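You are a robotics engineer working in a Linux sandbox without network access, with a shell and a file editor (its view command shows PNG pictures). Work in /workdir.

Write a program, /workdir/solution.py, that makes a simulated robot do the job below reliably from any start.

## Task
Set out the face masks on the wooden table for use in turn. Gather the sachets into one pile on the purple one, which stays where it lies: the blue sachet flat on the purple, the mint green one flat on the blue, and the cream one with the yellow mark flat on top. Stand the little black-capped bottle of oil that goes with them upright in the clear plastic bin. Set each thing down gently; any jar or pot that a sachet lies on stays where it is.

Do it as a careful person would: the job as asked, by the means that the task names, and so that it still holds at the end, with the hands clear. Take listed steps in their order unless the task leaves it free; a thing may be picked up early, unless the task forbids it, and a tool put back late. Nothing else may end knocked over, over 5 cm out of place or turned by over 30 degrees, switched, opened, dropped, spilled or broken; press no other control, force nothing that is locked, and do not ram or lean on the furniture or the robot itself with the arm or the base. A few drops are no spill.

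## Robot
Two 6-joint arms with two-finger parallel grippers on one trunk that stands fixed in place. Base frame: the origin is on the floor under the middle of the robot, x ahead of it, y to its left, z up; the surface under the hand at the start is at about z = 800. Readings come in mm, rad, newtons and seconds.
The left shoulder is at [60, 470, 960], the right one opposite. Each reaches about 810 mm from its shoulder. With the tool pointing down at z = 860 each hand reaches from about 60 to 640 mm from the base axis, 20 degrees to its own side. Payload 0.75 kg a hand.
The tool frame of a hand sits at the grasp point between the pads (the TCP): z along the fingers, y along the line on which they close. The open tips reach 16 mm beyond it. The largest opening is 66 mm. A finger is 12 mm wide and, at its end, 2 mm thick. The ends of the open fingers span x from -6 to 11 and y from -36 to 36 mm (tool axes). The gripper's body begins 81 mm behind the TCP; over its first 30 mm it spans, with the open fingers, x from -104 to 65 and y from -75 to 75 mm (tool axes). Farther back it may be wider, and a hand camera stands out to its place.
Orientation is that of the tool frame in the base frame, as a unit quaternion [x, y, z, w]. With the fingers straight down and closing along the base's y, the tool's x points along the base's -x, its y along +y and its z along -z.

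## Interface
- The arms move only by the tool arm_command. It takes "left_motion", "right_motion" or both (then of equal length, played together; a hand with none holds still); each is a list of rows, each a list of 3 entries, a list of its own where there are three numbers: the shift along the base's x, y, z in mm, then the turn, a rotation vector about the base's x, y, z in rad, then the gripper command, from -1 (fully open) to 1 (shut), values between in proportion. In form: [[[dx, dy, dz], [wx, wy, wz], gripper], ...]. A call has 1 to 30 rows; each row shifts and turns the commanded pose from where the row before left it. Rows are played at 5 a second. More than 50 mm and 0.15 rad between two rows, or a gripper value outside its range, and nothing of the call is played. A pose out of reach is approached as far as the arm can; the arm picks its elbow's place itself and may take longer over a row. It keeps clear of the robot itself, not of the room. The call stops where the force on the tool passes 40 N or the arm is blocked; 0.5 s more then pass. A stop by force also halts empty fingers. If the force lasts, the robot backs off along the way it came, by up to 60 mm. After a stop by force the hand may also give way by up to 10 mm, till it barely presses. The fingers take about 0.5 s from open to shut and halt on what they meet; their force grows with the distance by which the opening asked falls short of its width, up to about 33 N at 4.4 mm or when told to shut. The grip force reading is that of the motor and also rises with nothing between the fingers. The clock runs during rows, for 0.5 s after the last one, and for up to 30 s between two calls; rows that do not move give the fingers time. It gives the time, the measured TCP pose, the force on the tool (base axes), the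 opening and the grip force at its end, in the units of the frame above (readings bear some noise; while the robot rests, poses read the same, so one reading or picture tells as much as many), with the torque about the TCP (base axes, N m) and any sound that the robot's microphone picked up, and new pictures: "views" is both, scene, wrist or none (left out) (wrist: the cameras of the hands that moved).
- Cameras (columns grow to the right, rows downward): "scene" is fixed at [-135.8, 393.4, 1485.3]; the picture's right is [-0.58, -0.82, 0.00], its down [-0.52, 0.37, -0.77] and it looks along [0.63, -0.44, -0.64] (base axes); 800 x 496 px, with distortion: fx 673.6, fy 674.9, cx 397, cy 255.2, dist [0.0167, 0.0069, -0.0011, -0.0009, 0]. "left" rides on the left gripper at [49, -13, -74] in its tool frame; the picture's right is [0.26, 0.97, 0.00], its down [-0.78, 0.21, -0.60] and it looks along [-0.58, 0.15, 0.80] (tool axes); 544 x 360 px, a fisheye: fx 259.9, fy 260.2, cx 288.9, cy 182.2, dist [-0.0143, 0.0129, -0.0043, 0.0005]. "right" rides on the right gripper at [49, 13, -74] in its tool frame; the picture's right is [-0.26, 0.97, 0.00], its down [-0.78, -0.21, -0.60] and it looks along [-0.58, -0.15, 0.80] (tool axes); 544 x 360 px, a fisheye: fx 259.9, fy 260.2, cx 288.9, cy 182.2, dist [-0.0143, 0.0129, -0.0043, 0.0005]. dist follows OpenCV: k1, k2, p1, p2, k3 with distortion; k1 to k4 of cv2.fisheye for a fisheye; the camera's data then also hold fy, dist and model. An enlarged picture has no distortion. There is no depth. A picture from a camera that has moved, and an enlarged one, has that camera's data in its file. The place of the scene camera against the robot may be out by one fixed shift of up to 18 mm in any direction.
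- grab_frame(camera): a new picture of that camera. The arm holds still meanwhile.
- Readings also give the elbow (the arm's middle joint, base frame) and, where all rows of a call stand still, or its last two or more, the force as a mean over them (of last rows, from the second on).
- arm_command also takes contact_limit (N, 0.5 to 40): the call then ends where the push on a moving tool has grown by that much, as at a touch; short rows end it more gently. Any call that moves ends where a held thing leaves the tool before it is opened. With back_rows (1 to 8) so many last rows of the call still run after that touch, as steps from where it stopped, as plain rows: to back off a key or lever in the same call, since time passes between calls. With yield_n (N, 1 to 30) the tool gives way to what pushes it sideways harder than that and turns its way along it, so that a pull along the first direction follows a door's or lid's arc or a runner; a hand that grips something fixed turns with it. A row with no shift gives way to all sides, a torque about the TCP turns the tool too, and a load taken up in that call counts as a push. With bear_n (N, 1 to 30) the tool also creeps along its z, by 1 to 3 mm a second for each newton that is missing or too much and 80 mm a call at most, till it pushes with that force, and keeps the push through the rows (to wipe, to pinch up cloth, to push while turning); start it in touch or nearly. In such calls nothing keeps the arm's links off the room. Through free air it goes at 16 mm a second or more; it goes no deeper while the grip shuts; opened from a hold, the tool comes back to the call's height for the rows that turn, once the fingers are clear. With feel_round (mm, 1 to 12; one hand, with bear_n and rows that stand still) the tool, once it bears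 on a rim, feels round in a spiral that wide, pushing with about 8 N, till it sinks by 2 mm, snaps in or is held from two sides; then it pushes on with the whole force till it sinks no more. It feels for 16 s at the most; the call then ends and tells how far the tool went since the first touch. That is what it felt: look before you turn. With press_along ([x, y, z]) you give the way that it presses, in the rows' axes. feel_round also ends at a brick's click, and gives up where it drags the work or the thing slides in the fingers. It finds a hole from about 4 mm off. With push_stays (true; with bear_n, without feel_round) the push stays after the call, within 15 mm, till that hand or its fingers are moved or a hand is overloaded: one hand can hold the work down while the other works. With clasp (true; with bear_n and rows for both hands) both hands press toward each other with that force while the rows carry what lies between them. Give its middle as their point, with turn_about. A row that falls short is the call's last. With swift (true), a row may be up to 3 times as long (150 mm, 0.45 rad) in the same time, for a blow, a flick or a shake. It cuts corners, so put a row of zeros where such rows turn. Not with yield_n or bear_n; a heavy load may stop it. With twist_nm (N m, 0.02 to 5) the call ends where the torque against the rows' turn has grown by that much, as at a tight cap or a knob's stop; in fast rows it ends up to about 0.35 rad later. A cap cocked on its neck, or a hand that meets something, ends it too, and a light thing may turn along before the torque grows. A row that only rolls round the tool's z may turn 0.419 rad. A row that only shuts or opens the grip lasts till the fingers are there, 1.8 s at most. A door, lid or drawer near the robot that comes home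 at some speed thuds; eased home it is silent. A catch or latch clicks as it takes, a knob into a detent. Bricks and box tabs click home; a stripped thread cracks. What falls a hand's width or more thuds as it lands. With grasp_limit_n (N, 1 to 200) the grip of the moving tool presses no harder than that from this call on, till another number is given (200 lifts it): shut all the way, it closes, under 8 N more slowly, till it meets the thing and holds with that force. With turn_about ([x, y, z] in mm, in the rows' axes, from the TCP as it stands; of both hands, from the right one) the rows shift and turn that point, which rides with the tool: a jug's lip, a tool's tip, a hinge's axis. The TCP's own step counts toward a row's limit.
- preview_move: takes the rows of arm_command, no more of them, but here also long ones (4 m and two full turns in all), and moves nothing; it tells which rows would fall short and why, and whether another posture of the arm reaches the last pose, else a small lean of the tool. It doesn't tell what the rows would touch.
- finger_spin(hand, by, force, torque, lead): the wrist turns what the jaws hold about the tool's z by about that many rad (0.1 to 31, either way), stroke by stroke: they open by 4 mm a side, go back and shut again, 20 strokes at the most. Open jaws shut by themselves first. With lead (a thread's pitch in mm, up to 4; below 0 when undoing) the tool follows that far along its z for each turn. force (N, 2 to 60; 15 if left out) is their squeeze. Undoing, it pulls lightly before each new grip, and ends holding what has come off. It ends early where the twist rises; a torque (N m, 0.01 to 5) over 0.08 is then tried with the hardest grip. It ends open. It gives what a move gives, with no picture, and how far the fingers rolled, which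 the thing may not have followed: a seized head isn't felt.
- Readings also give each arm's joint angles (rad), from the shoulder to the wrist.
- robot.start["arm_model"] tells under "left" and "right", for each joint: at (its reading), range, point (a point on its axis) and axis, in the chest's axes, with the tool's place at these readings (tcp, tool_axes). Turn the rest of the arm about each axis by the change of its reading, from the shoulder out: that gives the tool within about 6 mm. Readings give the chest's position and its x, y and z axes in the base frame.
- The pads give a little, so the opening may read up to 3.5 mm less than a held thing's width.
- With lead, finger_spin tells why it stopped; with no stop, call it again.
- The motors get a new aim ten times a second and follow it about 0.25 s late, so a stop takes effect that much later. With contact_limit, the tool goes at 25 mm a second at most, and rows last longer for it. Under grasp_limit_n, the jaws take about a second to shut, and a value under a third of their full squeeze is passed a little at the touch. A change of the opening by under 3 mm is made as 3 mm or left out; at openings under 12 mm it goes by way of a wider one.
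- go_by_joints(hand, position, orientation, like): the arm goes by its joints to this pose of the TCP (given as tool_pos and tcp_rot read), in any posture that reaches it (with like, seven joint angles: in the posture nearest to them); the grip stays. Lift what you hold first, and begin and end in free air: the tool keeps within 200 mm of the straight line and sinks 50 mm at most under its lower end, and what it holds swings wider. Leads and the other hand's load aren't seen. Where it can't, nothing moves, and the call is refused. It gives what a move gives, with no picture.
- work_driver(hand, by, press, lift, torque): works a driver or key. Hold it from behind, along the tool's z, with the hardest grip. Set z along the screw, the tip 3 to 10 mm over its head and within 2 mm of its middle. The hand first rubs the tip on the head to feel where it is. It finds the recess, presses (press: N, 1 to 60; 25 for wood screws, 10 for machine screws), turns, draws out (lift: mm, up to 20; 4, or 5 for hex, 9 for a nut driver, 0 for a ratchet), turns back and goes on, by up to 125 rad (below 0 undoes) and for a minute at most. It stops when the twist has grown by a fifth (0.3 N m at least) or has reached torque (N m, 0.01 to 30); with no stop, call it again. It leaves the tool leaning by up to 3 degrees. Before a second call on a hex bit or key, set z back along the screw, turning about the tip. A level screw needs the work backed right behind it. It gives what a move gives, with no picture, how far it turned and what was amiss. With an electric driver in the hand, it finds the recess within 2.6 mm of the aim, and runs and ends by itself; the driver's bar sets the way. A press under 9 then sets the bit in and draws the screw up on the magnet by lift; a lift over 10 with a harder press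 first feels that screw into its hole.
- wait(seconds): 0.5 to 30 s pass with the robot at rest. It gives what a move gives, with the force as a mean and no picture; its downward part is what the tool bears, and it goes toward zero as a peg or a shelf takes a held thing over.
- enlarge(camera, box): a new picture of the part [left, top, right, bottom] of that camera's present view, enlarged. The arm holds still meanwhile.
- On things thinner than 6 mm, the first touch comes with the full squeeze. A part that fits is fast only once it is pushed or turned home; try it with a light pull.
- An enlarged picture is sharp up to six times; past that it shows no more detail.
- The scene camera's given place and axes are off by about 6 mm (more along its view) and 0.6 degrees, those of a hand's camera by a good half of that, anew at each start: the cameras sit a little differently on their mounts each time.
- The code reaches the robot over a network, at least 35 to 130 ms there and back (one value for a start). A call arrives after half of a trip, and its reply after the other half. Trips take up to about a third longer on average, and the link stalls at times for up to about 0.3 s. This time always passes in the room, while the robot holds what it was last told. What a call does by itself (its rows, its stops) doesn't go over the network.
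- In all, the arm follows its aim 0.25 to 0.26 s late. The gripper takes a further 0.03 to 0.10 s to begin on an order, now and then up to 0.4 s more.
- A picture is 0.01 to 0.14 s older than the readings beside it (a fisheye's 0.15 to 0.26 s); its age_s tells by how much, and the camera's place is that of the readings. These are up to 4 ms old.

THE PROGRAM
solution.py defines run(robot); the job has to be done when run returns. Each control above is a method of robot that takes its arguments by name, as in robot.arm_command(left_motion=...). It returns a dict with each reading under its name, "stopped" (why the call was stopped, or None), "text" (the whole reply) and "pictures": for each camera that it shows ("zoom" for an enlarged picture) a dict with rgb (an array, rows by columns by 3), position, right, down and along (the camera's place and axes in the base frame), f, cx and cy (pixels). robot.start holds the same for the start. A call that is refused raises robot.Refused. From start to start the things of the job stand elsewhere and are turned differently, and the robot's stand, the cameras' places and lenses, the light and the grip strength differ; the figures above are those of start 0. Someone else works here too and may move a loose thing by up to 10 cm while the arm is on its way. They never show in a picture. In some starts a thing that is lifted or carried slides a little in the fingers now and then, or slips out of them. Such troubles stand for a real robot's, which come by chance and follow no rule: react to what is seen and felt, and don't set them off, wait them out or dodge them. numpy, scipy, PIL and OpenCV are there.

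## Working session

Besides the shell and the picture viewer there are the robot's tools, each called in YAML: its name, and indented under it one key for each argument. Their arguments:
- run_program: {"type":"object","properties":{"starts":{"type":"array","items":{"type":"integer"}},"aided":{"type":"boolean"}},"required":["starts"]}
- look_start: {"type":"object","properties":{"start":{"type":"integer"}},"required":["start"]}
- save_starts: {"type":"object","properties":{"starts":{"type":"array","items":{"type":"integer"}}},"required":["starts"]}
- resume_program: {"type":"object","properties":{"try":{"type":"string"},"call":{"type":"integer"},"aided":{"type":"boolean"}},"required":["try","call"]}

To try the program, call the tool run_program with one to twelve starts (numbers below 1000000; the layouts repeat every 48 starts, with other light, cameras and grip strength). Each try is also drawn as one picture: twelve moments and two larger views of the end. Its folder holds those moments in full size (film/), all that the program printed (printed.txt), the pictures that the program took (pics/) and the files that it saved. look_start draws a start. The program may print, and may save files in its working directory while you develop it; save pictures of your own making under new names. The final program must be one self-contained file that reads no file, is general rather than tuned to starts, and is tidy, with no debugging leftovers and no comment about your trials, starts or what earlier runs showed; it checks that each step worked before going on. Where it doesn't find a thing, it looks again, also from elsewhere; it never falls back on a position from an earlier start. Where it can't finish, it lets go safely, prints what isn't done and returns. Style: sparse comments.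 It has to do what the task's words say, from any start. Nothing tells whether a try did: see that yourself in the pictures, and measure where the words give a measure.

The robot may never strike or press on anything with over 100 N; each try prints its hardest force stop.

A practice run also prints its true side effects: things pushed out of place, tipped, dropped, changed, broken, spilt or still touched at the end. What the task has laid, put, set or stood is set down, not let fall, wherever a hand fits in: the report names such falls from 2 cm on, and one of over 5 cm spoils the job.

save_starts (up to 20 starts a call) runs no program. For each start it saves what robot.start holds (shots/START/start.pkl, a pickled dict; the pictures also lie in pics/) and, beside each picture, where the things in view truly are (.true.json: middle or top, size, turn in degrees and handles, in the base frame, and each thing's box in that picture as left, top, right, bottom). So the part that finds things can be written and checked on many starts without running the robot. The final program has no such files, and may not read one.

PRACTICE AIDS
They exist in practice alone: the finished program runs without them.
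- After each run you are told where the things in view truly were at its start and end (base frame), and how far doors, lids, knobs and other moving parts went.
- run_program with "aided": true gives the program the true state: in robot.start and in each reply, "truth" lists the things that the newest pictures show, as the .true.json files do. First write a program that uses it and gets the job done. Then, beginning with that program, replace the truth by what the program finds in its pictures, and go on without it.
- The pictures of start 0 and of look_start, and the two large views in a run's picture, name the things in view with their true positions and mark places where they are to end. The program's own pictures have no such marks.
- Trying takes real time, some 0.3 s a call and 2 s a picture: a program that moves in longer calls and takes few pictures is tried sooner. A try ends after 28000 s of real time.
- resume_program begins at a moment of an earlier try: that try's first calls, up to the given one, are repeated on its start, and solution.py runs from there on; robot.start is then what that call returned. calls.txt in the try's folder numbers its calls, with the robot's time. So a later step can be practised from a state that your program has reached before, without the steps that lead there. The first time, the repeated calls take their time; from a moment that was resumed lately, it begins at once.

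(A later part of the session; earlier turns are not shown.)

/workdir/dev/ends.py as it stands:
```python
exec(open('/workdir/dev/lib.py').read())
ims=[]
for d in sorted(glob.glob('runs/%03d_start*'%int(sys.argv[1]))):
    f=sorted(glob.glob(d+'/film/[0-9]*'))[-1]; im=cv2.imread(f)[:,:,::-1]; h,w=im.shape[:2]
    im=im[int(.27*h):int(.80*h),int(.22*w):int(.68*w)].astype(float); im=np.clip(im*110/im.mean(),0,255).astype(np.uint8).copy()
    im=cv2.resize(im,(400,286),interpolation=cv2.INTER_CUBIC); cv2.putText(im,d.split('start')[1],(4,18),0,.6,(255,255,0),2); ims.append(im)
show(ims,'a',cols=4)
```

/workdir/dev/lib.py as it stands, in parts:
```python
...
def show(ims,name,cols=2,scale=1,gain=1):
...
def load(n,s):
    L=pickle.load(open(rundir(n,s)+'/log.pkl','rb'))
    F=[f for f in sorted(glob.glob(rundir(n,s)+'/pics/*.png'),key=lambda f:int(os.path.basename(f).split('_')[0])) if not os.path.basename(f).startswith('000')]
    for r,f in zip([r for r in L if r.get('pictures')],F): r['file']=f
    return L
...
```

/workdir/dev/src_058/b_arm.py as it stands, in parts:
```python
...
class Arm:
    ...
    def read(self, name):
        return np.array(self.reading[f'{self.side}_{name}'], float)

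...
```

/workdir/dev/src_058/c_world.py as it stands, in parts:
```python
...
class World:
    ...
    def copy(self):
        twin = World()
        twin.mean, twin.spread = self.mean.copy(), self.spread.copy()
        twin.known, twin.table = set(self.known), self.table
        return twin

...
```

run_program:
  starts: [461,462,463,465,466,467,468,469,470,471,472,475]

```text
start 461: the program ran to its end; ended at 319 s after 181 calls; force stops 0; side effects: none; picture: runs/067_start461/film.png
truly, at the start (base frame, mm): oil dropper bottle middle [450.0, 49.0, 840.0], turned -90.0 degrees; clear organiser bin top [556.0, -184.0, 803.0], turned 178.0 degrees; face mask sachet middle [420.0, -91.0, 897.0], turned -90.0 degrees; face mask sachet middle [618.0, 62.0, 802.0], turned 44.0 degrees; face mask sachet middle [630.0, 259.0, 855.0], turned -90.0 degrees; face mask sachet middle [430.0, 189.0, 855.0], turned -90.0 degrees; cotton bud pot middle [420.0, -91.0, 847.0], turned -90.0 degrees; lid middle [450.0, 49.0, 874.0], turned -90.0 degrees; clear organiser bin middle [556.0, -184.0, 837.0], turned 178.0 degrees; clay mask jar middle [430.0, 189.0, 825.0], turned -90.0 degrees
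truly, at the end (base frame, mm): oil dropper bottle middle [561.0, -157.0, 843.0], turned -53.0 degrees; clear organiser bin top [556.0, -184.0, 803.0], turned 178.0 degrees; face mask sachet middle [611.0, 54.0, 807.0]; face mask sachet middle [618.0, 62.0, 802.0], turned 44.0 degrees; face mask sachet middle [620.0, 62.0, 811.0]; face mask sachet middle [620.0, 61.0, 815.0]; dial middle [0.0, -720.0, 868.0], turned to 0.0 degrees (shut 0.0, open 355.0); kitchen timer middle [0.0, -720.0, 837.0], turned -170.0 degrees
truly, parts that move: dial turns from 0 (shut) to 355 (open) degrees: 0 at the start, 0 to 0 on the way, 0 at the end
Done: the sachets are piled and the bottle stands in the bin.

start 462: the program ran to its end; ended at 345 s after 184 calls; force stops 0; side effects: none; picture: runs/067_start462/film.png
truly, at the start (base frame, mm): oil dropper bottle middle [343.0, -10.0, 840.0], turned -90.0 degrees; clear organiser bin top [486.0, -213.0, 803.0], turned 97.0 degrees; face mask sachet middle [313.0, -150.0, 897.0], turned -90.0 degrees; face mask sachet middle [531.0, -26.0, 802.0], turned 76.0 degrees; face mask sachet middle [523.0, 200.0, 855.0], turned -90.0 degrees; face mask sachet middle [323.0, 130.0, 855.0], turned -90.0 degrees; cotton bud pot middle [313.0, -150.0, 847.0], turned -90.0 degrees; lid middle [343.0, -10.0, 874.0], turned -90.0 degrees; clay mask jar middle [323.0, 130.0, 825.0], turned -90.0 degrees; clear organiser bin middle [486.0, -213.0, 837.0], turned 97.0 degrees; face cream jar middle [523.0, 200.0, 825.0], turned -90.0 degrees
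truly, at the end (base frame, mm): oil dropper bottle middle [485.0, -210.0, 843.0], turned -65.0 degrees; clear organiser bin top [486.0, -213.0, 803.0], turned 97.0 degrees; face mask sachet middle [536.0, -19.0, 807.0]; face mask sachet middle [531.0, -26.0, 802.0], turned 76.0 degrees; face mask sachet middle [530.0, -15.0, 811.0]; face mask sachet middle [533.0, -18.0, 815.0]; lid middle [485.0, -210.0, 877.0], turned -65.0 degrees
Done: the sachets are piled and the bottle stands in the bin.

start 463: the program ran to its end; ended at 348 s after 195 calls; force stops 0; side effects: none; picture: runs/067_start463/film.png
truly, at the start (base frame, mm): oil dropper bottle middle [300.0, -60.0, 840.0], turned -90.0 degrees; clear organiser bin top [436.0, -237.0, 803.0], turned -84.0 degrees; face mask sachet middle [270.0, -200.0, 897.0], turned -90.0 degrees; face mask sachet middle [570.0, -20.0, 802.0], turned -139.0 degrees; face mask sachet middle [480.0, 150.0, 855.0], turned -90.0 degrees; face mask sachet middle [280.0, 80.0, 855.0], turned -90.0 degrees; lid middle [300.0, -60.0, 874.0], turned -90.0 degrees; cotton bud pot middle [270.0, -200.0, 847.0], turned -90.0 degrees; clear organiser bin middle [436.0, -237.0, 837.0], turned -84.0 degrees; clay mask jar middle [280.0, 80.0, 825.0], turned -90.0 degrees; face cream jar middle [480.0, 150.0, 825.0], turned -90.0 degrees
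truly, at the end (base frame, mm): oil dropper bottle middle [437.0, -228.0, 843.0], turned -67.0 degrees; clear organiser bin top [436.0, -237.0, 803.0], turned -84.0 degrees; face mask sachet middle [591.0, -13.0, 807.0]; face mask sachet middle [570.0, -20.0, 802.0], turned -139.0 degrees; face mask sachet middle [588.0, -17.0, 811.0]; face mask sachet middle [569.0, -16.0, 815.0]; lid middle [437.0, -228.0, 877.0], turned -67.0 degrees; cotton bud pot middle [270.0, -200.0, 847.0], turned -90.0 degrees; clear organiser bin middle [436.0, -237.0, 837.0], turned -84.0 degrees
Done: the sachets are piled and the bottle stands in the bin.

start 465: the program ran to its end; ended at 295 s after 170 calls; force stops 0; side effects: none; picture: runs/067_start465/film.png
truly, at the start (base frame, mm): oil dropper bottle middle [400.0, 1.0, 840.0], turned -90.0 degrees; clear organiser bin top [520.0, -190.0, 803.0], turned -1.0 degrees; face mask sachet middle [370.0, -139.0, 897.0], turned -90.0 degrees; face mask sachet middle [635.0, 62.0, 802.0], turned -56.0 degrees; face mask sachet middle [580.0, 211.0, 855.0], turned -90.0 degrees; face mask sachet middle [380.0, 141.0, 855.0], turned -90.0 degrees; clay mask jar middle [380.0, 141.0, 825.0], turned -90.0 degrees; lid middle [400.0, 1.0, 874.0], turned -90.0 degrees; cotton bud pot middle [370.0, -139.0, 847.0], turned -90.0 degrees; clear organiser bin middle [520.0, -190.0, 837.0], turned -1.0 degrees; face cream jar middle [580.0, 211.0, 825.0], turned -90.0 degrees
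truly, at the end (base frame, mm): oil dropper bottle middle [523.0, -185.0, 843.0], turned -128.0 degrees; clear organiser bin top [520.0, -190.0, 803.0], turned -1.0 degrees; face mask sachet middle [647.0, 39.0, 807.0]; face mask sachet middle [635.0, 62.0, 802.0], turned -57.0 degrees; face mask sachet middle [630.0, 52.0, 811.0]; face mask sachet middle [629.0, 61.0, 815.0]
Done: the sachets are piled and the bottle stands in the bin.

start 466: the program ran to its end; ended at 378 s after 218 calls; force stops 0; side effects: none; picture: runs/067_start466/film.png
truly, at the start (base frame, mm): oil dropper bottle middle [450.0, 121.0, 840.0], turned -90.0 degrees; clear organiser bin top [562.0, -64.0, 803.0], turned 0.0 degrees; face mask sachet middle [420.0, -19.0, 897.0], turned -90.0 degrees; face mask sachet middle [605.0, 156.0, 802.0], turned -53.0 degrees; face mask sachet middle [630.0, 331.0, 855.0], turned -90.0 degrees; face mask sachet middle [430.0, 261.0, 855.0], turned -90.0 degrees; cotton bud pot middle [420.0, -19.0, 847.0], turned -90.0 degrees; clay mask jar middle [430.0, 261.0, 825.0], turned -90.0 degrees; lid middle [450.0, 121.0, 874.0], turned -90.0 degrees; clear organiser bin middle [562.0, -64.0, 837.0], turned 0.0 degrees
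truly, at the end (base frame, mm): oil dropper bottle middle [556.0, -67.0, 843.0], turned -85.0 degrees; clear organiser bin top [562.0, -64.0, 803.0], turned 0.0 degrees; face mask sachet middle [626.0, 130.0, 807.0]; face mask sachet middle [605.0, 156.0, 802.0], turned -53.0 degrees; face mask sachet middle [610.0, 142.0, 811.0]; face mask sachet middle [610.0, 155.0, 815.0]; lid middle [430.0, 259.0, 848.0], turned -90.0 degrees; dial middle [0.0, -720.0, 868.0], turned to 0.0 degrees (shut 0.0, open 355.0); clay mask jar middle [430.0, 259.0, 825.0], turned -90.0 degrees; kitchen timer middle [0.0, -720.0, 837.0], turned -170.0 degrees
truly, parts that move: dial turns from 0 (shut) to 355 (open) degrees: 0 at the start, 0 to 0 on the way, 0 at the end
Done: the sachets are piled and the bottle stands in the bin.

start 467: the program ran to its end; ended at 351 s after 194 calls; force stops 0; side effects: none; picture: runs/067_start467/film.png
truly, at the start (base frame, mm): oil dropper bottle middle [283.0, -10.0, 840.0], turned -90.0 degrees; clear organiser bin top [419.0, -242.0, 803.0], turned 93.0 degrees; face mask sachet middle [253.0, -150.0, 897.0], turned -90.0 degrees; face mask sachet middle [476.0, -7.0, 802.0], turned -95.0 degrees; face mask sachet middle [463.0, 200.0, 855.0], turned -90.0 degrees; face mask sachet middle [263.0, 130.0, 855.0], turned -90.0 degrees; lid middle [283.0, -10.0, 874.0], turned -90.0 degrees; clay mask jar middle [263.0, 130.0, 825.0], turned -90.0 degrees; cotton bud pot middle [253.0, -150.0, 847.0], turned -90.0 degrees; face cream jar middle [463.0, 200.0, 825.0], turned -90.0 degrees; clear organiser bin middle [419.0, -242.0, 837.0], turned 93.0 degrees
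truly, at the end (base frame, mm): oil dropper bottle middle [423.0, -241.0, 843.0], turned -83.0 degrees; clear organiser bin top [419.0, -242.0, 803.0], turned 93.0 degrees; face mask sachet middle [476.0, -2.0, 807.0]; face mask sachet middle [476.0, -7.0, 802.0], turned -95.0 degrees; face mask sachet middle [487.0, -8.0, 811.0]; face mask sachet middle [485.0, -6.0, 815.0]; lid middle [423.0, -241.0, 877.0], turned -83.0 degrees; clear organiser bin middle [419.0, -242.0, 837.0], turned 93.0 degrees
Done: the sachets are piled and the bottle stands in the bin.

start 468: the program ran to its end; ended at 337 s after 180 calls; force stops 0; side effects: none; picture: runs/067_start468/film.png
truly, at the start (base frame, mm): oil dropper bottle middle [350.0, 169.0, 840.0], turned -90.0 degrees; clear organiser bin top [465.0, -15.0, 803.0], turned 2.0 degrees; face mask sachet middle [320.0, 29.0, 897.0], turned -90.0 degrees; face mask sachet middle [575.0, 256.0, 802.0], turned 72.0 degrees; face mask sachet middle [530.0, 379.0, 855.0], turned -90.0 degrees; face mask sachet middle [330.0, 309.0, 855.0], turned -90.0 degrees; cotton bud pot middle [320.0, 29.0, 847.0], turned -90.0 degrees; lid middle [350.0, 169.0, 874.0], turned -90.0 degrees; clear organiser bin middle [465.0, -15.0, 837.0], turned 2.0 degrees; clay mask jar middle [330.0, 309.0, 825.0], turned -90.0 degrees
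truly, at the end (base frame, mm): oil dropper bottle middle [466.0, 5.0, 843.0], turned -51.0 degrees; clear organiser bin top [465.0, -15.0, 803.0], turned 2.0 degrees; face mask sachet middle [574.0, 244.0, 807.0]; face mask sachet middle [575.0, 256.0, 802.0], turned 72.0 degrees; face mask sachet middle [572.0, 245.0, 811.0]; face mask sachet middle [575.0, 252.0, 815.0]; lid middle [530.0, 378.0, 848.0], turned -90.0 degrees; face cream jar middle [530.0, 378.0, 825.0], turned -90.0 degrees
Done: the sachets are piled and the bottle stands in the bin.

start 469: the program ran to its end; ended at 328 s after 183 calls; force stops 0; side effects: none; picture: runs/067_start469/film.png
truly, at the start (base frame, mm): oil dropper bottle middle [400.0, 74.0, 840.0], turned -90.0 degrees; clear organiser bin top [522.0, -176.0, 803.0], turned 167.0 degrees; face mask sachet middle [370.0, -66.0, 897.0], turned -90.0 degrees; face mask sachet middle [609.0, 52.0, 802.0], turned 14.0 degrees; face mask sachet middle [580.0, 284.0, 855.0], turned -90.0 degrees; face mask sachet middle [380.0, 214.0, 855.0], turned -90.0 degrees; lid middle [400.0, 74.0, 874.0], turned -90.0 degrees; clay mask jar middle [380.0, 214.0, 825.0], turned -90.0 degrees; cotton bud pot middle [370.0, -66.0, 847.0], turned -90.0 degrees; face cream jar middle [580.0, 284.0, 825.0], turned -90.0 degrees; clear organiser bin middle [522.0, -176.0, 837.0], turned 167.0 degrees
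truly, at the end (base frame, mm): oil dropper bottle middle [527.0, -152.0, 843.0], turned -71.0 degrees; clear organiser bin top [522.0, -176.0, 803.0], turned 167.0 degrees; face mask sachet middle [602.0, 56.0, 807.0]; face mask sachet middle [609.0, 52.0, 802.0], turned 14.0 degrees; face mask sachet middle [603.0, 57.0, 811.0]; face mask sachet middle [600.0, 73.0, 815.0]; lid middle [380.0, 213.0, 848.0], turned -90.0 degrees; clay mask jar middle [380.0, 213.0, 825.0], turned -90.0 degrees; dial middle [-50.0, -720.0, 868.0], turned to 0.0 degrees (shut 0.0, open 355.0)
truly, parts that move: dial turns from 0 (shut) to 355 (open) degrees: 0 at the start, 0 to 0 on the way, 0 at the end
Done: the sachets are piled and the bottle stands in the bin.

start 470: the program ran to its end; ended at 308 s after 179 calls; force stops 0; side effects: none; picture: runs/067_start470/film.png
truly, at the start (base frame, mm): oil dropper bottle middle [400.0, 63.0, 840.0], turned -90.0 degrees; clear organiser bin top [529.0, -134.0, 803.0], turned -173.0 degrees; face mask sachet middle [370.0, -77.0, 897.0], turned -90.0 degrees; face mask sachet middle [583.0, 86.0, 802.0], turned -52.0 degrees; face mask sachet middle [580.0, 273.0, 855.0], turned -90.0 degrees; face mask sachet middle [380.0, 203.0, 855.0], turned -90.0 degrees; cotton bud pot middle [370.0, -77.0, 847.0], turned -90.0 degrees; lid middle [400.0, 63.0, 874.0], turned -90.0 degrees; clear organiser bin middle [529.0, -134.0, 837.0], turned -173.0 degrees; clay mask jar middle [380.0, 203.0, 825.0], turned -90.0 degrees
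truly, at the end (base frame, mm): oil dropper bottle middle [523.0, -133.0, 843.0], turned -118.0 degrees; clear organiser bin top [525.0, -136.0, 803.0], turned -173.0 degrees; face mask sachet middle [590.0, 77.0, 807.0]; face mask sachet middle [583.0, 86.0, 802.0], turned -52.0 degrees; face mask sachet middle [582.0, 76.0, 811.0]; face mask sachet middle [581.0, 84.0, 815.0]; lid middle [380.0, 201.0, 848.0], turned -90.0 degrees
Done: the sachets are piled and the bottle stands in the bin.

start 471: the program ran to its end; ended at 343 s after 195 calls; force stops 0; side effects: none; picture: runs/067_start471/film.png
truly, at the start (base frame, mm): oil dropper bottle middle [348.0, -10.0, 840.0], turned -90.0 degrees; clear organiser bin top [517.0, -160.0, 803.0], turned -95.0 degrees; face mask sachet middle [318.0, -150.0, 897.0], turned -90.0 degrees; face mask sachet middle [556.0, 58.0, 802.0], turned 127.0 degrees; face mask sachet middle [528.0, 200.0, 855.0], turned -90.0 degrees; face mask sachet middle [328.0, 130.0, 855.0], turned -90.0 degrees; cotton bud pot middle [318.0, -150.0, 847.0], turned -90.0 degrees; clay mask jar middle [328.0, 130.0, 825.0], turned -90.0 degrees; lid middle [348.0, -10.0, 874.0], turned -90.0 degrees; clear organiser bin middle [517.0, -160.0, 837.0], turned -95.0 degrees
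truly, at the end (base frame, mm): oil dropper bottle middle [511.0, -154.0, 843.0], turned -83.0 degrees; clear organiser bin top [517.0, -160.0, 803.0], turned -95.0 degrees; face mask sachet middle [563.0, 49.0, 806.0]; face mask sachet middle [556.0, 58.0, 802.0], turned 127.0 degrees; face mask sachet middle [549.0, 74.0, 811.0]; face mask sachet middle [553.0, 65.0, 815.0]
Done: the sachets are piled and the bottle stands in the bin.

start 472: the program ran to its end; ended at 334 s after 186 calls; force stops 0; side effects: none; picture: runs/067_start472/film.png
truly, at the start (base frame, mm): oil dropper bottle middle [350.0, -117.0, 840.0], turned -90.0 degrees; clear organiser bin top [469.0, -298.0, 803.0], turned 173.0 degrees; face mask sachet middle [320.0, -257.0, 897.0], turned -90.0 degrees; face mask sachet middle [617.0, -80.0, 802.0], turned -100.0 degrees; face mask sachet middle [530.0, 93.0, 855.0], turned -90.0 degrees; face mask sachet middle [330.0, 23.0, 855.0], turned -90.0 degrees; lid middle [330.0, 23.0, 848.0], turned -90.0 degrees; clay mask jar middle [330.0, 23.0, 825.0], turned -90.0 degrees; lid middle [350.0, -117.0, 874.0], turned -90.0 degrees; face cream jar middle [530.0, 93.0, 825.0], turned -90.0 degrees; cotton bud pot middle [320.0, -257.0, 847.0], turned -90.0 degrees; clear organiser bin middle [469.0, -298.0, 837.0], turned 173.0 degrees
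truly, at the end (base frame, mm): oil dropper bottle middle [469.0, -296.0, 843.0], turned -131.0 degrees; clear organiser bin top [469.0, -298.0, 803.0], turned 173.0 degrees; face mask sachet middle [601.0, -83.0, 807.0]; face mask sachet middle [617.0, -80.0, 802.0], turned -100.0 degrees; face mask sachet middle [613.0, -79.0, 811.0]; face mask sachet middle [619.0, -68.0, 815.0]; lid middle [469.0, -296.0, 877.0], turned -131.0 degrees; cotton bud pot middle [320.0, -253.0, 847.0], turned -90.0 degrees; clear organiser bin middle [469.0, -298.0, 837.0], turned 173.0 degrees
Done: the sachets are piled and the bottle stands in the bin.

start 475: the program ran to its end; ended at 393 s after 216 calls; force stops 0; side effects: none; picture: runs/067_start475/film.png
truly, at the start (base frame, mm): oil dropper bottle middle [450.0, 121.0, 840.0], turned -90.0 degrees; clear organiser bin top [592.0, -66.0, 803.0], turned -177.0 degrees; face mask sachet middle [420.0, -19.0, 897.0], turned -90.0 degrees; face mask sachet middle [646.0, 169.0, 802.0], turned -170.0 degrees; face mask sachet middle [630.0, 331.0, 855.0], turned -90.0 degrees; face mask sachet middle [430.0, 261.0, 855.0], turned -90.0 degrees; cotton bud pot middle [420.0, -19.0, 847.0], turned -90.0 degrees; lid middle [450.0, 121.0, 874.0], turned -90.0 degrees; clear organiser bin middle [592.0, -66.0, 837.0], turned -177.0 degrees; clay mask jar middle [430.0, 261.0, 825.0], turned -90.0 degrees; face cream jar middle [630.0, 331.0, 825.0], turned -90.0 degrees
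truly, at the end (base frame, mm): oil dropper bottle middle [597.0, -97.0, 843.0], turned -89.0 degrees; clear organiser bin top [592.0, -66.0, 803.0], turned -177.0 degrees; face mask sachet middle [660.0, 160.0, 807.0]; face mask sachet middle [645.0, 169.0, 802.0], turned -170.0 degrees; face mask sachet middle [650.0, 166.0, 811.0]; face mask sachet middle [645.0, 166.0, 815.0]; lid middle [430.0, 256.0, 848.0], turned -90.0 degrees; clay mask jar middle [430.0, 256.0, 825.0], turned -90.0 degrees; dial middle [0.0, -770.0, 868.0], turned to 0.0 degrees (shut 0.0, open 355.0)
truly, parts that move: dial turns from 0 (shut) to 355 (open) degrees: 0 at the start, 0 to 0 on the way, 0 at the end
Done: the sachets are piled and the bottle stands in the bin.
```

```bash
cd /workdir && python - <<'E'
exec(open('/workdir/dev/lib.py').read())
ims=[]
for d in sorted(glob.glob('runs/067_start*')):
    F=sorted([f for f in glob.glob(d+'/pics/*.png') if not os.path.basename(f).startswith('000')],key=lambda f:int(os.path.basename(f).split('_')[0]))
    im=cv2.imread(F[-1])[:,:,::-1].astype(float); im=np.clip(im*115/im.mean(),0,255).astype(np.uint8)[:230,70:470].copy()
    cv2.putText(im,d.split('start')[1],(4,18),0,.6,(255,255,0),2); ims.append(im)
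show(ims,'b',cols=4)
E
python dev/ends.py 67
```

```text
(no output)
```

View /workdir/view/a.png

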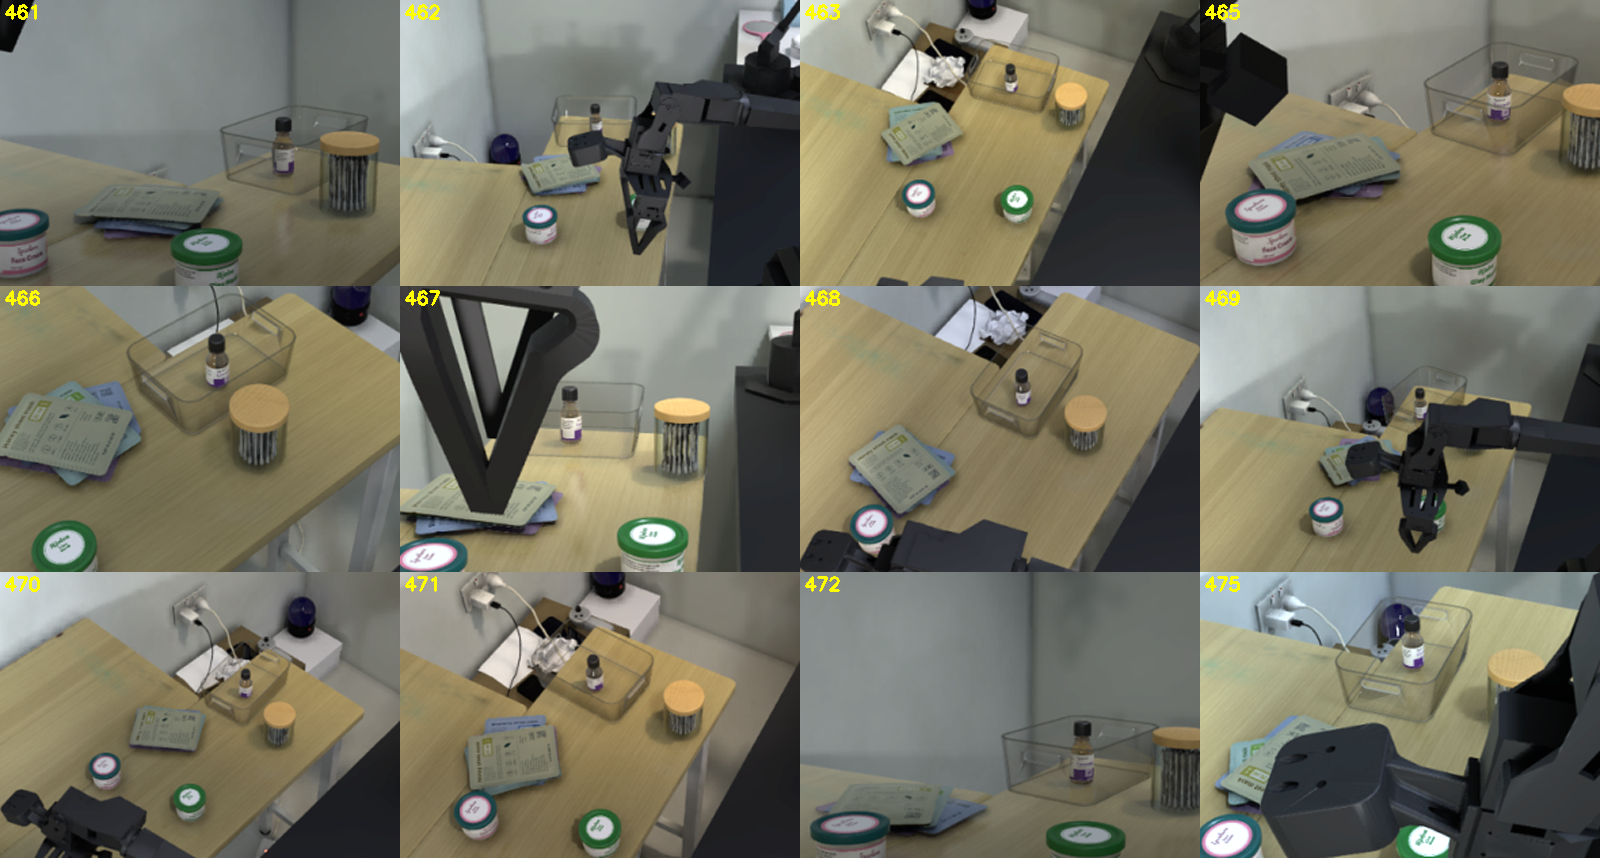

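View /workdir/view/b.png

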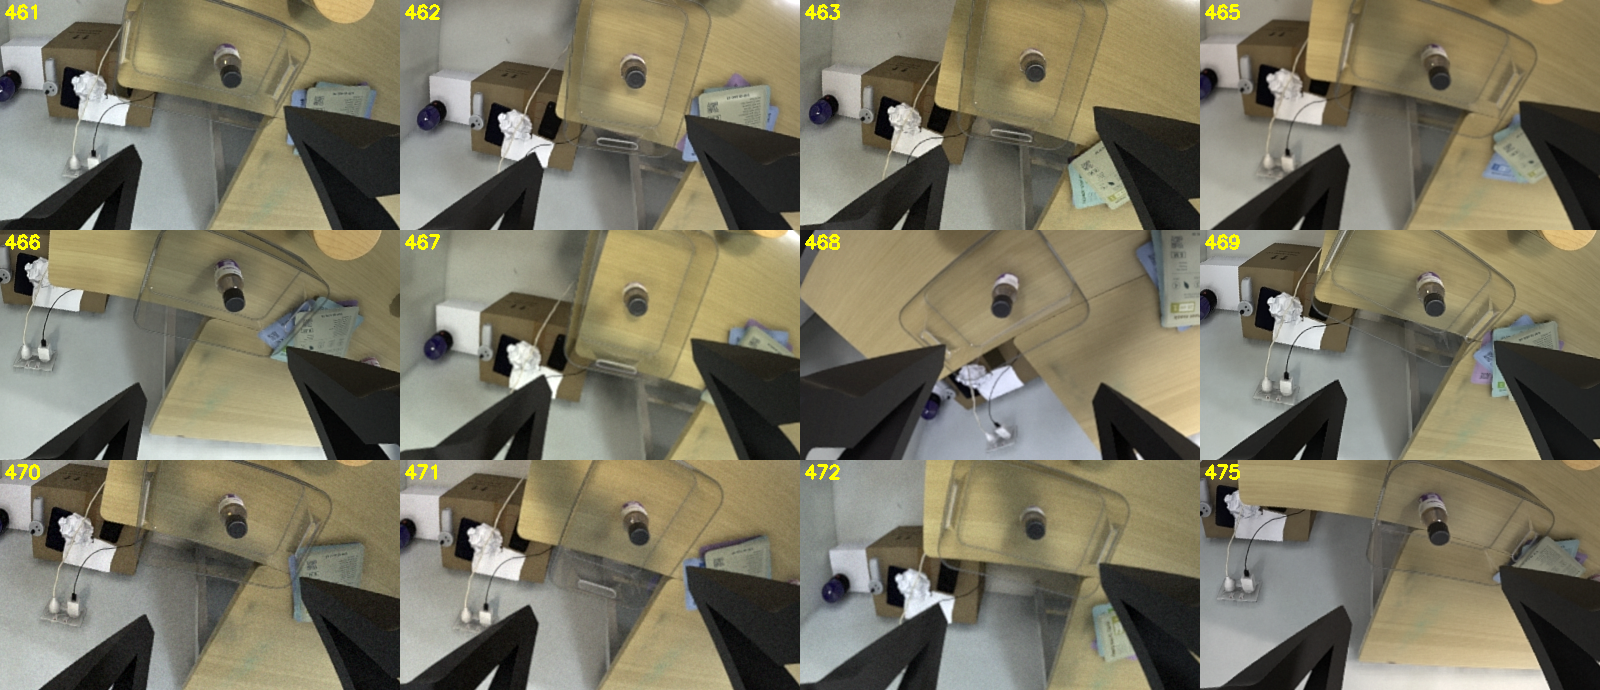

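run_program:
  starts: [476,480,481,482,483,484,485,486,487,499,500,521]

```text
start 476: the program ran to its end; ended at 315 s after 182 calls; force stops 0; side effects: none; picture: runs/068_start476/film.png
truly, at the start (base frame, mm): oil dropper bottle middle [450.0, 64.0, 840.0], turned -90.0 degrees; clear organiser bin top [573.0, -103.0, 803.0], turned 161.0 degrees; face mask sachet middle [420.0, -76.0, 897.0], turned -90.0 degrees; face mask sachet middle [648.0, 115.0, 802.0], turned -176.0 degrees; face mask sachet middle [630.0, 274.0, 855.0], turned -90.0 degrees; face mask sachet middle [430.0, 204.0, 855.0], turned -90.0 degrees; cotton bud pot middle [420.0, -76.0, 847.0], turned -90.0 degrees; lid middle [450.0, 64.0, 874.0], turned -90.0 degrees; clay mask jar middle [430.0, 204.0, 825.0], turned -90.0 degrees; clear organiser bin middle [573.0, -103.0, 837.0], turned 161.0 degrees; face cream jar middle [630.0, 274.0, 825.0], turned -90.0 degrees
truly, at the end (base frame, mm): oil dropper bottle middle [573.0, -107.0, 843.0], turned -76.0 degrees; clear organiser bin top [572.0, -104.0, 803.0], turned 161.0 degrees; face mask sachet middle [647.0, 112.0, 807.0]; face mask sachet middle [648.0, 115.0, 802.0], turned -176.0 degrees; face mask sachet middle [648.0, 120.0, 811.0]; face mask sachet middle [645.0, 116.0, 815.0]; dial middle [0.0, -720.0, 868.0], turned to 0.0 degrees (shut 0.0, open 355.0); kitchen timer middle [0.0, -720.0, 837.0], turned -170.0 degrees; lid middle [430.0, 203.0, 848.0], turned -90.0 degrees
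truly, parts that move: dial turns from 0 (shut) to 355 (open) degrees: 0 at the start, 0 to 0 on the way, 0 at the end
Done: the sachets are piled and the bottle stands in the bin.

start 480: the program ran to its end; ended at 202 s after 114 calls; force stops 0; side effects: none; picture: runs/068_start480/film.png
truly, at the start (base frame, mm): oil dropper bottle middle [400.0, 64.0, 840.0], turned -90.0 degrees; clear organiser bin top [521.0, -115.0, 803.0], turned -176.0 degrees; face mask sachet middle [370.0, -76.0, 897.0], turned -90.0 degrees; face mask sachet middle [520.0, 162.0, 802.0], turned 96.0 degrees; face mask sachet middle [580.0, 274.0, 855.0], turned -90.0 degrees; face mask sachet middle [380.0, 204.0, 855.0], turned -90.0 degrees; cotton bud pot middle [370.0, -76.0, 847.0], turned -90.0 degrees; lid middle [400.0, 64.0, 874.0], turned -90.0 degrees; clay mask jar middle [380.0, 204.0, 825.0], turned -90.0 degrees; clear organiser bin middle [521.0, -115.0, 837.0], turned -176.0 degrees
truly, at the end (base frame, mm): oil dropper bottle middle [522.0, -113.0, 843.0], turned -136.0 degrees; clear organiser bin top [521.0, -115.0, 803.0], turned -176.0 degrees; face mask sachet middle [562.0, 107.0, 806.0]; face mask sachet middle [520.0, 162.0, 802.0], turned 96.0 degrees; face mask sachet middle [580.0, 274.0, 855.0], turned -90.0 degrees; face mask sachet middle [380.0, 204.0, 855.0], turned -90.0 degrees
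Setback: the blue sachet lies off the pile
Setback: the blue sachet lies off the pile
Setback: the blue sachet lies off the pile
Setback: the blue sachet lies off the pile
Not done: the blue sachet is not on the pile; the mint sachet is not on the pile; the cream sachet is not on the pile

start 481: the program ran to its end; ended at 299 s after 181 calls; force stops 0; side effects: none; picture: runs/068_start481/film.png
truly, at the start (base frame, mm): oil dropper bottle middle [400.0, 49.0, 840.0], turned -90.0 degrees; clear organiser bin top [535.0, -164.0, 803.0], turned 178.0 degrees; face mask sachet middle [370.0, -91.0, 897.0], turned -90.0 degrees; face mask sachet middle [559.0, 69.0, 802.0], turned -168.0 degrees; face mask sachet middle [580.0, 259.0, 855.0], turned -90.0 degrees; face mask sachet middle [380.0, 189.0, 855.0], turned -90.0 degrees; cotton bud pot middle [370.0, -91.0, 847.0], turned -90.0 degrees; clay mask jar middle [380.0, 189.0, 825.0], turned -90.0 degrees; lid middle [400.0, 49.0, 874.0], turned -90.0 degrees; clear organiser bin middle [535.0, -164.0, 837.0], turned 178.0 degrees
truly, at the end (base frame, mm): oil dropper bottle middle [537.0, -162.0, 843.0], turned -143.0 degrees; clear organiser bin top [535.0, -164.0, 803.0], turned 178.0 degrees; face mask sachet middle [539.0, 67.0, 807.0]; face mask sachet middle [559.0, 69.0, 802.0], turned -168.0 degrees; face mask sachet middle [545.0, 62.0, 810.0]; face mask sachet middle [549.0, 63.0, 814.0]; lid middle [380.0, 186.0, 848.0], turned -90.0 degrees
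Done: the sachets are piled and the bottle stands in the bin.

start 482: the program ran to its end; ended at 304 s after 172 calls; force stops 0; side effects: none; picture: runs/068_start482/film.png
truly, at the start (base frame, mm): oil dropper bottle middle [400.0, 64.0, 840.0], turned -90.0 degrees; clear organiser bin top [530.0, -126.0, 803.0], turned 0.0 degrees; face mask sachet middle [370.0, -76.0, 897.0], turned -90.0 degrees; face mask sachet middle [552.0, 138.0, 802.0], turned 91.0 degrees; face mask sachet middle [580.0, 274.0, 855.0], turned -90.0 degrees; face mask sachet middle [380.0, 204.0, 855.0], turned -90.0 degrees; cotton bud pot middle [370.0, -76.0, 847.0], turned -90.0 degrees; lid middle [400.0, 64.0, 874.0], turned -90.0 degrees; clay mask jar middle [380.0, 204.0, 825.0], turned -90.0 degrees; clear organiser bin middle [530.0, -126.0, 837.0], turned 0.0 degrees
truly, at the end (base frame, mm): oil dropper bottle middle [528.0, -121.0, 843.0], turned -141.0 degrees; clear organiser bin top [530.0, -126.0, 803.0], turned 0.0 degrees; face mask sachet middle [558.0, 135.0, 807.0]; face mask sachet middle [552.0, 138.0, 802.0], turned 91.0 degrees; face mask sachet middle [556.0, 135.0, 811.0]; face mask sachet middle [556.0, 139.0, 815.0]; lid middle [380.0, 200.0, 848.0], turned -90.0 degrees
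truly, parts that move: dial turns from 0 (shut) to 355 (open) degrees: 0 at the start, 0 to 0 on the way, 0 at the end
Done: the sachets are piled and the bottle stands in the bin.

start 483: the program ran to its end; ended at 331 s after 182 calls; force stops 0; side effects: none; picture: runs/068_start483/film.png
truly, at the start (base frame, mm): oil dropper bottle middle [350.0, 66.0, 840.0], turned -90.0 degrees; clear organiser bin top [451.0, -131.0, 803.0], turned 4.0 degrees; face mask sachet middle [320.0, -74.0, 897.0], turned -90.0 degrees; face mask sachet middle [555.0, 116.0, 802.0], turned -172.0 degrees; face mask sachet middle [530.0, 276.0, 855.0], turned -90.0 degrees; face mask sachet middle [330.0, 206.0, 855.0], turned -90.0 degrees; cotton bud pot middle [320.0, -74.0, 847.0], turned -90.0 degrees; lid middle [350.0, 66.0, 874.0], turned -90.0 degrees; clear organiser bin middle [451.0, -131.0, 837.0], turned 4.0 degrees; clay mask jar middle [330.0, 206.0, 825.0], turned -90.0 degrees; face cream jar middle [530.0, 276.0, 825.0], turned -90.0 degrees
truly, at the end (base frame, mm): oil dropper bottle middle [457.0, -127.0, 843.0], turned -147.0 degrees; clear organiser bin top [451.0, -131.0, 803.0], turned 4.0 degrees; face mask sachet middle [556.0, 112.0, 807.0]; face mask sachet middle [555.0, 116.0, 802.0], turned -172.0 degrees; face mask sachet middle [561.0, 111.0, 811.0]; face mask sachet middle [562.0, 108.0, 815.0]; lid middle [330.0, 204.0, 848.0], turned -90.0 degrees; lid middle [530.0, 273.0, 848.0], turned -90.0 degrees; clay mask jar middle [330.0, 204.0, 825.0], turned -90.0 degrees
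Done: the sachets are piled and the bottle stands in the bin.

start 484: the program ran to its end; ended at 316 s after 186 calls; force stops 0; side effects: none; picture: runs/068_start484/film.png
truly, at the start (base frame, mm): oil dropper bottle middle [450.0, 66.0, 840.0], turned -90.0 degrees; clear organiser bin top [564.0, -148.0, 803.0], turned -175.0 degrees; face mask sachet middle [420.0, -74.0, 897.0], turned -90.0 degrees; face mask sachet middle [615.0, 119.0, 802.0], turned 141.0 degrees; face mask sachet middle [630.0, 276.0, 855.0], turned -90.0 degrees; face mask sachet middle [430.0, 206.0, 855.0], turned -90.0 degrees; cotton bud pot middle [420.0, -74.0, 847.0], turned -90.0 degrees; lid middle [450.0, 66.0, 874.0], turned -90.0 degrees; lid middle [430.0, 206.0, 848.0], turned -90.0 degrees; clear organiser bin middle [564.0, -148.0, 837.0], turned -175.0 degrees; clay mask jar middle [430.0, 206.0, 825.0], turned -90.0 degrees; lid middle [630.0, 276.0, 848.0], turned -90.0 degrees; face cream jar middle [630.0, 276.0, 825.0], turned -90.0 degrees
truly, at the end (base frame, mm): oil dropper bottle middle [565.0, -144.0, 843.0], turned -136.0 degrees; clear organiser bin top [564.0, -148.0, 803.0], turned -175.0 degrees; face mask sachet middle [633.0, 98.0, 807.0]; face mask sachet middle [615.0, 119.0, 802.0], turned 141.0 degrees; face mask sachet middle [623.0, 107.0, 811.0]; face mask sachet middle [617.0, 109.0, 815.0]; lid middle [430.0, 205.0, 848.0], turned -90.0 degrees
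truly, parts that move: dial turns from 0 (shut) to 355 (open) degrees: 0 at the start, 0 to 0 on the way, 0 at the end
Done: the sachets are piled and the bottle stands in the bin.

start 485: the program ran to its end; ended at 329 s after 183 calls; force stops 0; side effects: none; picture: runs/068_start485/film.png
truly, at the start (base frame, mm): oil dropper bottle middle [348.0, -10.0, 840.0], turned -90.0 degrees; clear organiser bin top [512.0, -211.0, 803.0], turned 72.0 degrees; face mask sachet middle [318.0, -150.0, 897.0], turned -90.0 degrees; face mask sachet middle [532.0, 44.0, 802.0], turned 176.0 degrees; face mask sachet middle [528.0, 200.0, 855.0], turned -90.0 degrees; face mask sachet middle [328.0, 130.0, 855.0], turned -90.0 degrees; lid middle [348.0, -10.0, 874.0], turned -90.0 degrees; cotton bud pot middle [318.0, -150.0, 847.0], turned -90.0 degrees; clear organiser bin middle [512.0, -211.0, 837.0], turned 72.0 degrees
truly, at the end (base frame, mm): oil dropper bottle middle [516.0, -208.0, 843.0], turned -87.0 degrees; clear organiser bin top [517.0, -214.0, 803.0], turned 72.0 degrees; face mask sachet middle [542.0, 50.0, 807.0]; face mask sachet middle [532.0, 44.0, 802.0], turned 176.0 degrees; face mask sachet middle [549.0, 59.0, 811.0]; face mask sachet middle [547.0, 51.0, 815.0]; dial middle [-50.0, -720.0, 868.0], turned to 0.0 degrees (shut 0.0, open 355.0)
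truly, parts that move: dial turns from 0 (shut) to 355 (open) degrees: 0 at the start, 0 to 0 on the way, 0 at the end
Done: the sachets are piled and the bottle stands in the bin.

start 486: the program ran to its end; ended at 341 s after 190 calls; force stops 0; side effects: none; picture: runs/068_start486/film.png
truly, at the start (base frame, mm): oil dropper bottle middle [400.0, 124.0, 840.0], turned -90.0 degrees; clear organiser bin top [517.0, -167.0, 803.0], turned 3.0 degrees; face mask sachet middle [370.0, -16.0, 897.0], turned -90.0 degrees; face mask sachet middle [535.0, 188.0, 802.0], turned 83.0 degrees; face mask sachet middle [580.0, 334.0, 855.0], turned -90.0 degrees; face mask sachet middle [380.0, 264.0, 855.0], turned -90.0 degrees; clay mask jar middle [380.0, 264.0, 825.0], turned -90.0 degrees; cotton bud pot middle [370.0, -16.0, 847.0], turned -90.0 degrees; lid middle [400.0, 124.0, 874.0], turned -90.0 degrees; clear organiser bin middle [517.0, -167.0, 837.0], turned 3.0 degrees
truly, at the end (base frame, mm): oil dropper bottle middle [518.0, -143.0, 843.0], turned -58.0 degrees; clear organiser bin top [517.0, -167.0, 803.0], turned 3.0 degrees; face mask sachet middle [541.0, 175.0, 807.0]; face mask sachet middle [535.0, 188.0, 802.0], turned 83.0 degrees; face mask sachet middle [540.0, 179.0, 811.0]; face mask sachet middle [534.0, 186.0, 815.0]; lid middle [380.0, 264.0, 848.0], turned -90.0 degrees; clay mask jar middle [380.0, 264.0, 825.0], turned -90.0 degrees; lid middle [580.0, 333.0, 848.0], turned -90.0 degrees
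truly, parts that move: dial turns from 0 (shut) to 355 (open) degrees: 0 at the start, 0 to 0 on the way, 0 at the end
Done: the sachets are piled and the bottle stands in the bin.

start 487: the program ran to its end; ended at 350 s after 192 calls; force stops 0; side effects: none; picture: runs/068_start487/film.png
truly, at the start (base frame, mm): oil dropper bottle middle [284.0, -60.0, 840.0], turned -90.0 degrees; clear organiser bin top [432.0, -244.0, 803.0], turned -65.0 degrees; face mask sachet middle [254.0, -200.0, 897.0], turned -90.0 degrees; face mask sachet middle [414.0, -50.0, 802.0], turned 0.0 degrees; face mask sachet middle [464.0, 150.0, 855.0], turned -90.0 degrees; face mask sachet middle [264.0, 80.0, 855.0], turned -90.0 degrees; lid middle [284.0, -60.0, 874.0], turned -90.0 degrees; clay mask jar middle [264.0, 80.0, 825.0], turned -90.0 degrees; cotton bud pot middle [254.0, -200.0, 847.0], turned -90.0 degrees; clear organiser bin middle [432.0, -244.0, 837.0], turned -65.0 degrees; face cream jar middle [464.0, 150.0, 825.0], turned -90.0 degrees
truly, at the end (base frame, mm): oil dropper bottle middle [436.0, -240.0, 843.0], turned -60.0 degrees; clear organiser bin top [432.0, -244.0, 803.0], turned -65.0 degrees; face mask sachet middle [417.0, -52.0, 807.0]; face mask sachet middle [414.0, -50.0, 802.0], turned 0.0 degrees; face mask sachet middle [413.0, -42.0, 811.0]; face mask sachet middle [414.0, -49.0, 815.0]; lid middle [436.0, -240.0, 877.0], turned -60.0 degrees; cotton bud pot middle [254.0, -200.0, 847.0], turned -90.0 degrees; clear organiser bin middle [432.0, -244.0, 837.0], turned -65.0 degrees
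Done: the sachets are piled and the bottle stands in the bin.

start 499: the program ran to its end; ended at 362 s after 195 calls; force stops 0; side effects: none; picture: runs/068_start499/film.png
truly, at the start (base frame, mm): oil dropper bottle middle [308.0, -60.0, 840.0], turned -90.0 degrees; clear organiser bin top [433.0, -241.0, 803.0], turned -5.0 degrees; face mask sachet middle [278.0, -200.0, 897.0], turned -90.0 degrees; face mask sachet middle [565.0, -23.0, 802.0], turned -54.0 degrees; face mask sachet middle [488.0, 150.0, 855.0], turned -90.0 degrees; face mask sachet middle [288.0, 80.0, 855.0], turned -90.0 degrees; clay mask jar middle [288.0, 80.0, 825.0], turned -90.0 degrees; lid middle [308.0, -60.0, 874.0], turned -90.0 degrees; face cream jar middle [488.0, 150.0, 825.0], turned -90.0 degrees; cotton bud pot middle [278.0, -200.0, 847.0], turned -90.0 degrees; clear organiser bin middle [433.0, -241.0, 837.0], turned -5.0 degrees
truly, at the end (base frame, mm): oil dropper bottle middle [435.0, -239.0, 843.0], turned -124.0 degrees; clear organiser bin top [433.0, -241.0, 803.0], turned -5.0 degrees; face mask sachet middle [558.0, -20.0, 807.0]; face mask sachet middle [565.0, -23.0, 802.0], turned -54.0 degrees; face mask sachet middle [552.0, -11.0, 811.0]; face mask sachet middle [554.0, -11.0, 815.0]; lid middle [435.0, -239.0, 877.0], turned -124.0 degrees; cotton bud pot middle [278.0, -200.0, 847.0], turned -90.0 degrees; clear organiser bin middle [433.0, -241.0, 837.0], turned -5.0 degrees
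Done: the sachets are piled and the bottle stands in the bin.

start 500: the program ran to its end; ended at 346 s after 203 calls; force stops 0; side effects: face mask sachet was let fall 2 cm into its place; picture: runs/068_start500/film.png
truly, at the start (base frame, mm): oil dropper bottle middle [344.0, -10.0, 840.0], turned -90.0 degrees; clear organiser bin top [506.0, -200.0, 803.0], turned 69.0 degrees; face mask sachet middle [314.0, -150.0, 897.0], turned -90.0 degrees; face mask sachet middle [546.0, 29.0, 802.0], turned -33.0 degrees; face mask sachet middle [524.0, 200.0, 855.0], turned -90.0 degrees; face mask sachet middle [324.0, 130.0, 855.0], turned -90.0 degrees; lid middle [344.0, -10.0, 874.0], turned -90.0 degrees; cotton bud pot middle [314.0, -150.0, 847.0], turned -90.0 degrees; clay mask jar middle [324.0, 130.0, 825.0], turned -90.0 degrees; clear organiser bin middle [506.0, -200.0, 837.0], turned 69.0 degrees
truly, at the end (base frame, mm): oil dropper bottle middle [510.0, -199.0, 843.0], turned -101.0 degrees; clear organiser bin top [511.0, -205.0, 803.0], turned 69.0 degrees; face mask sachet middle [555.0, 54.0, 806.0]; face mask sachet middle [546.0, 29.0, 802.0], turned -33.0 degrees; face mask sachet middle [525.0, 71.0, 809.0]; face mask sachet middle [532.0, 47.0, 814.0]
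Done: the sachets are piled and the bottle stands in the bin.

start 521: the program ran to its end; ended at 323 s after 186 calls; force stops 0; side effects: none; picture: runs/068_start521/film.png
truly, at the start (base frame, mm): oil dropper bottle middle [383.0, -60.0, 840.0], turned -90.0 degrees; clear organiser bin top [526.0, -259.0, 803.0], turned -158.0 degrees; face mask sachet middle [353.0, -200.0, 897.0], turned -90.0 degrees; face mask sachet middle [586.0, -9.0, 802.0], turned -142.0 degrees; face mask sachet middle [563.0, 150.0, 855.0], turned -90.0 degrees; face mask sachet middle [363.0, 80.0, 855.0], turned -90.0 degrees; cotton bud pot middle [353.0, -200.0, 847.0], turned -90.0 degrees; lid middle [383.0, -60.0, 874.0], turned -90.0 degrees; clay mask jar middle [363.0, 80.0, 825.0], turned -90.0 degrees; clear organiser bin middle [526.0, -259.0, 837.0], turned -158.0 degrees; face cream jar middle [563.0, 150.0, 825.0], turned -90.0 degrees
truly, at the end (base frame, mm): oil dropper bottle middle [526.0, -248.0, 843.0], turned -116.0 degrees; clear organiser bin top [521.0, -252.0, 803.0], turned -158.0 degrees; face mask sachet middle [607.0, 2.0, 806.0]; face mask sachet middle [586.0, -9.0, 802.0], turned -142.0 degrees; face mask sachet middle [594.0, 0.0, 810.0]; face mask sachet middle [583.0, -4.0, 815.0]; cotton bud pot middle [353.0, -197.0, 847.0], turned -90.0 degrees; lid middle [526.0, -248.0, 877.0], turned -116.0 degrees; dial middle [0.0, -770.0, 868.0], turned to 0.0 degrees (shut 0.0, open 355.0)
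truly, parts that move: dial turns from 0 (shut) to 355 (open) degrees: 0 at the start, 0 to 0 on the way, 0 at the end
Done: the sachets are piled and the bottle stands in the bin.
```

```bash
cd /workdir && python dev/ends.py 68; md5sum solution.py dev/final_067.py runs/068_start476/solution.py
```

```text
ac6fa048f1905d243825eea5c11930d0  solution.py
ac6fa048f1905d243825eea5c11930d0  dev/final_067.py
ac6fa048f1905d243825eea5c11930d0  runs/068_start476/solution.py
```

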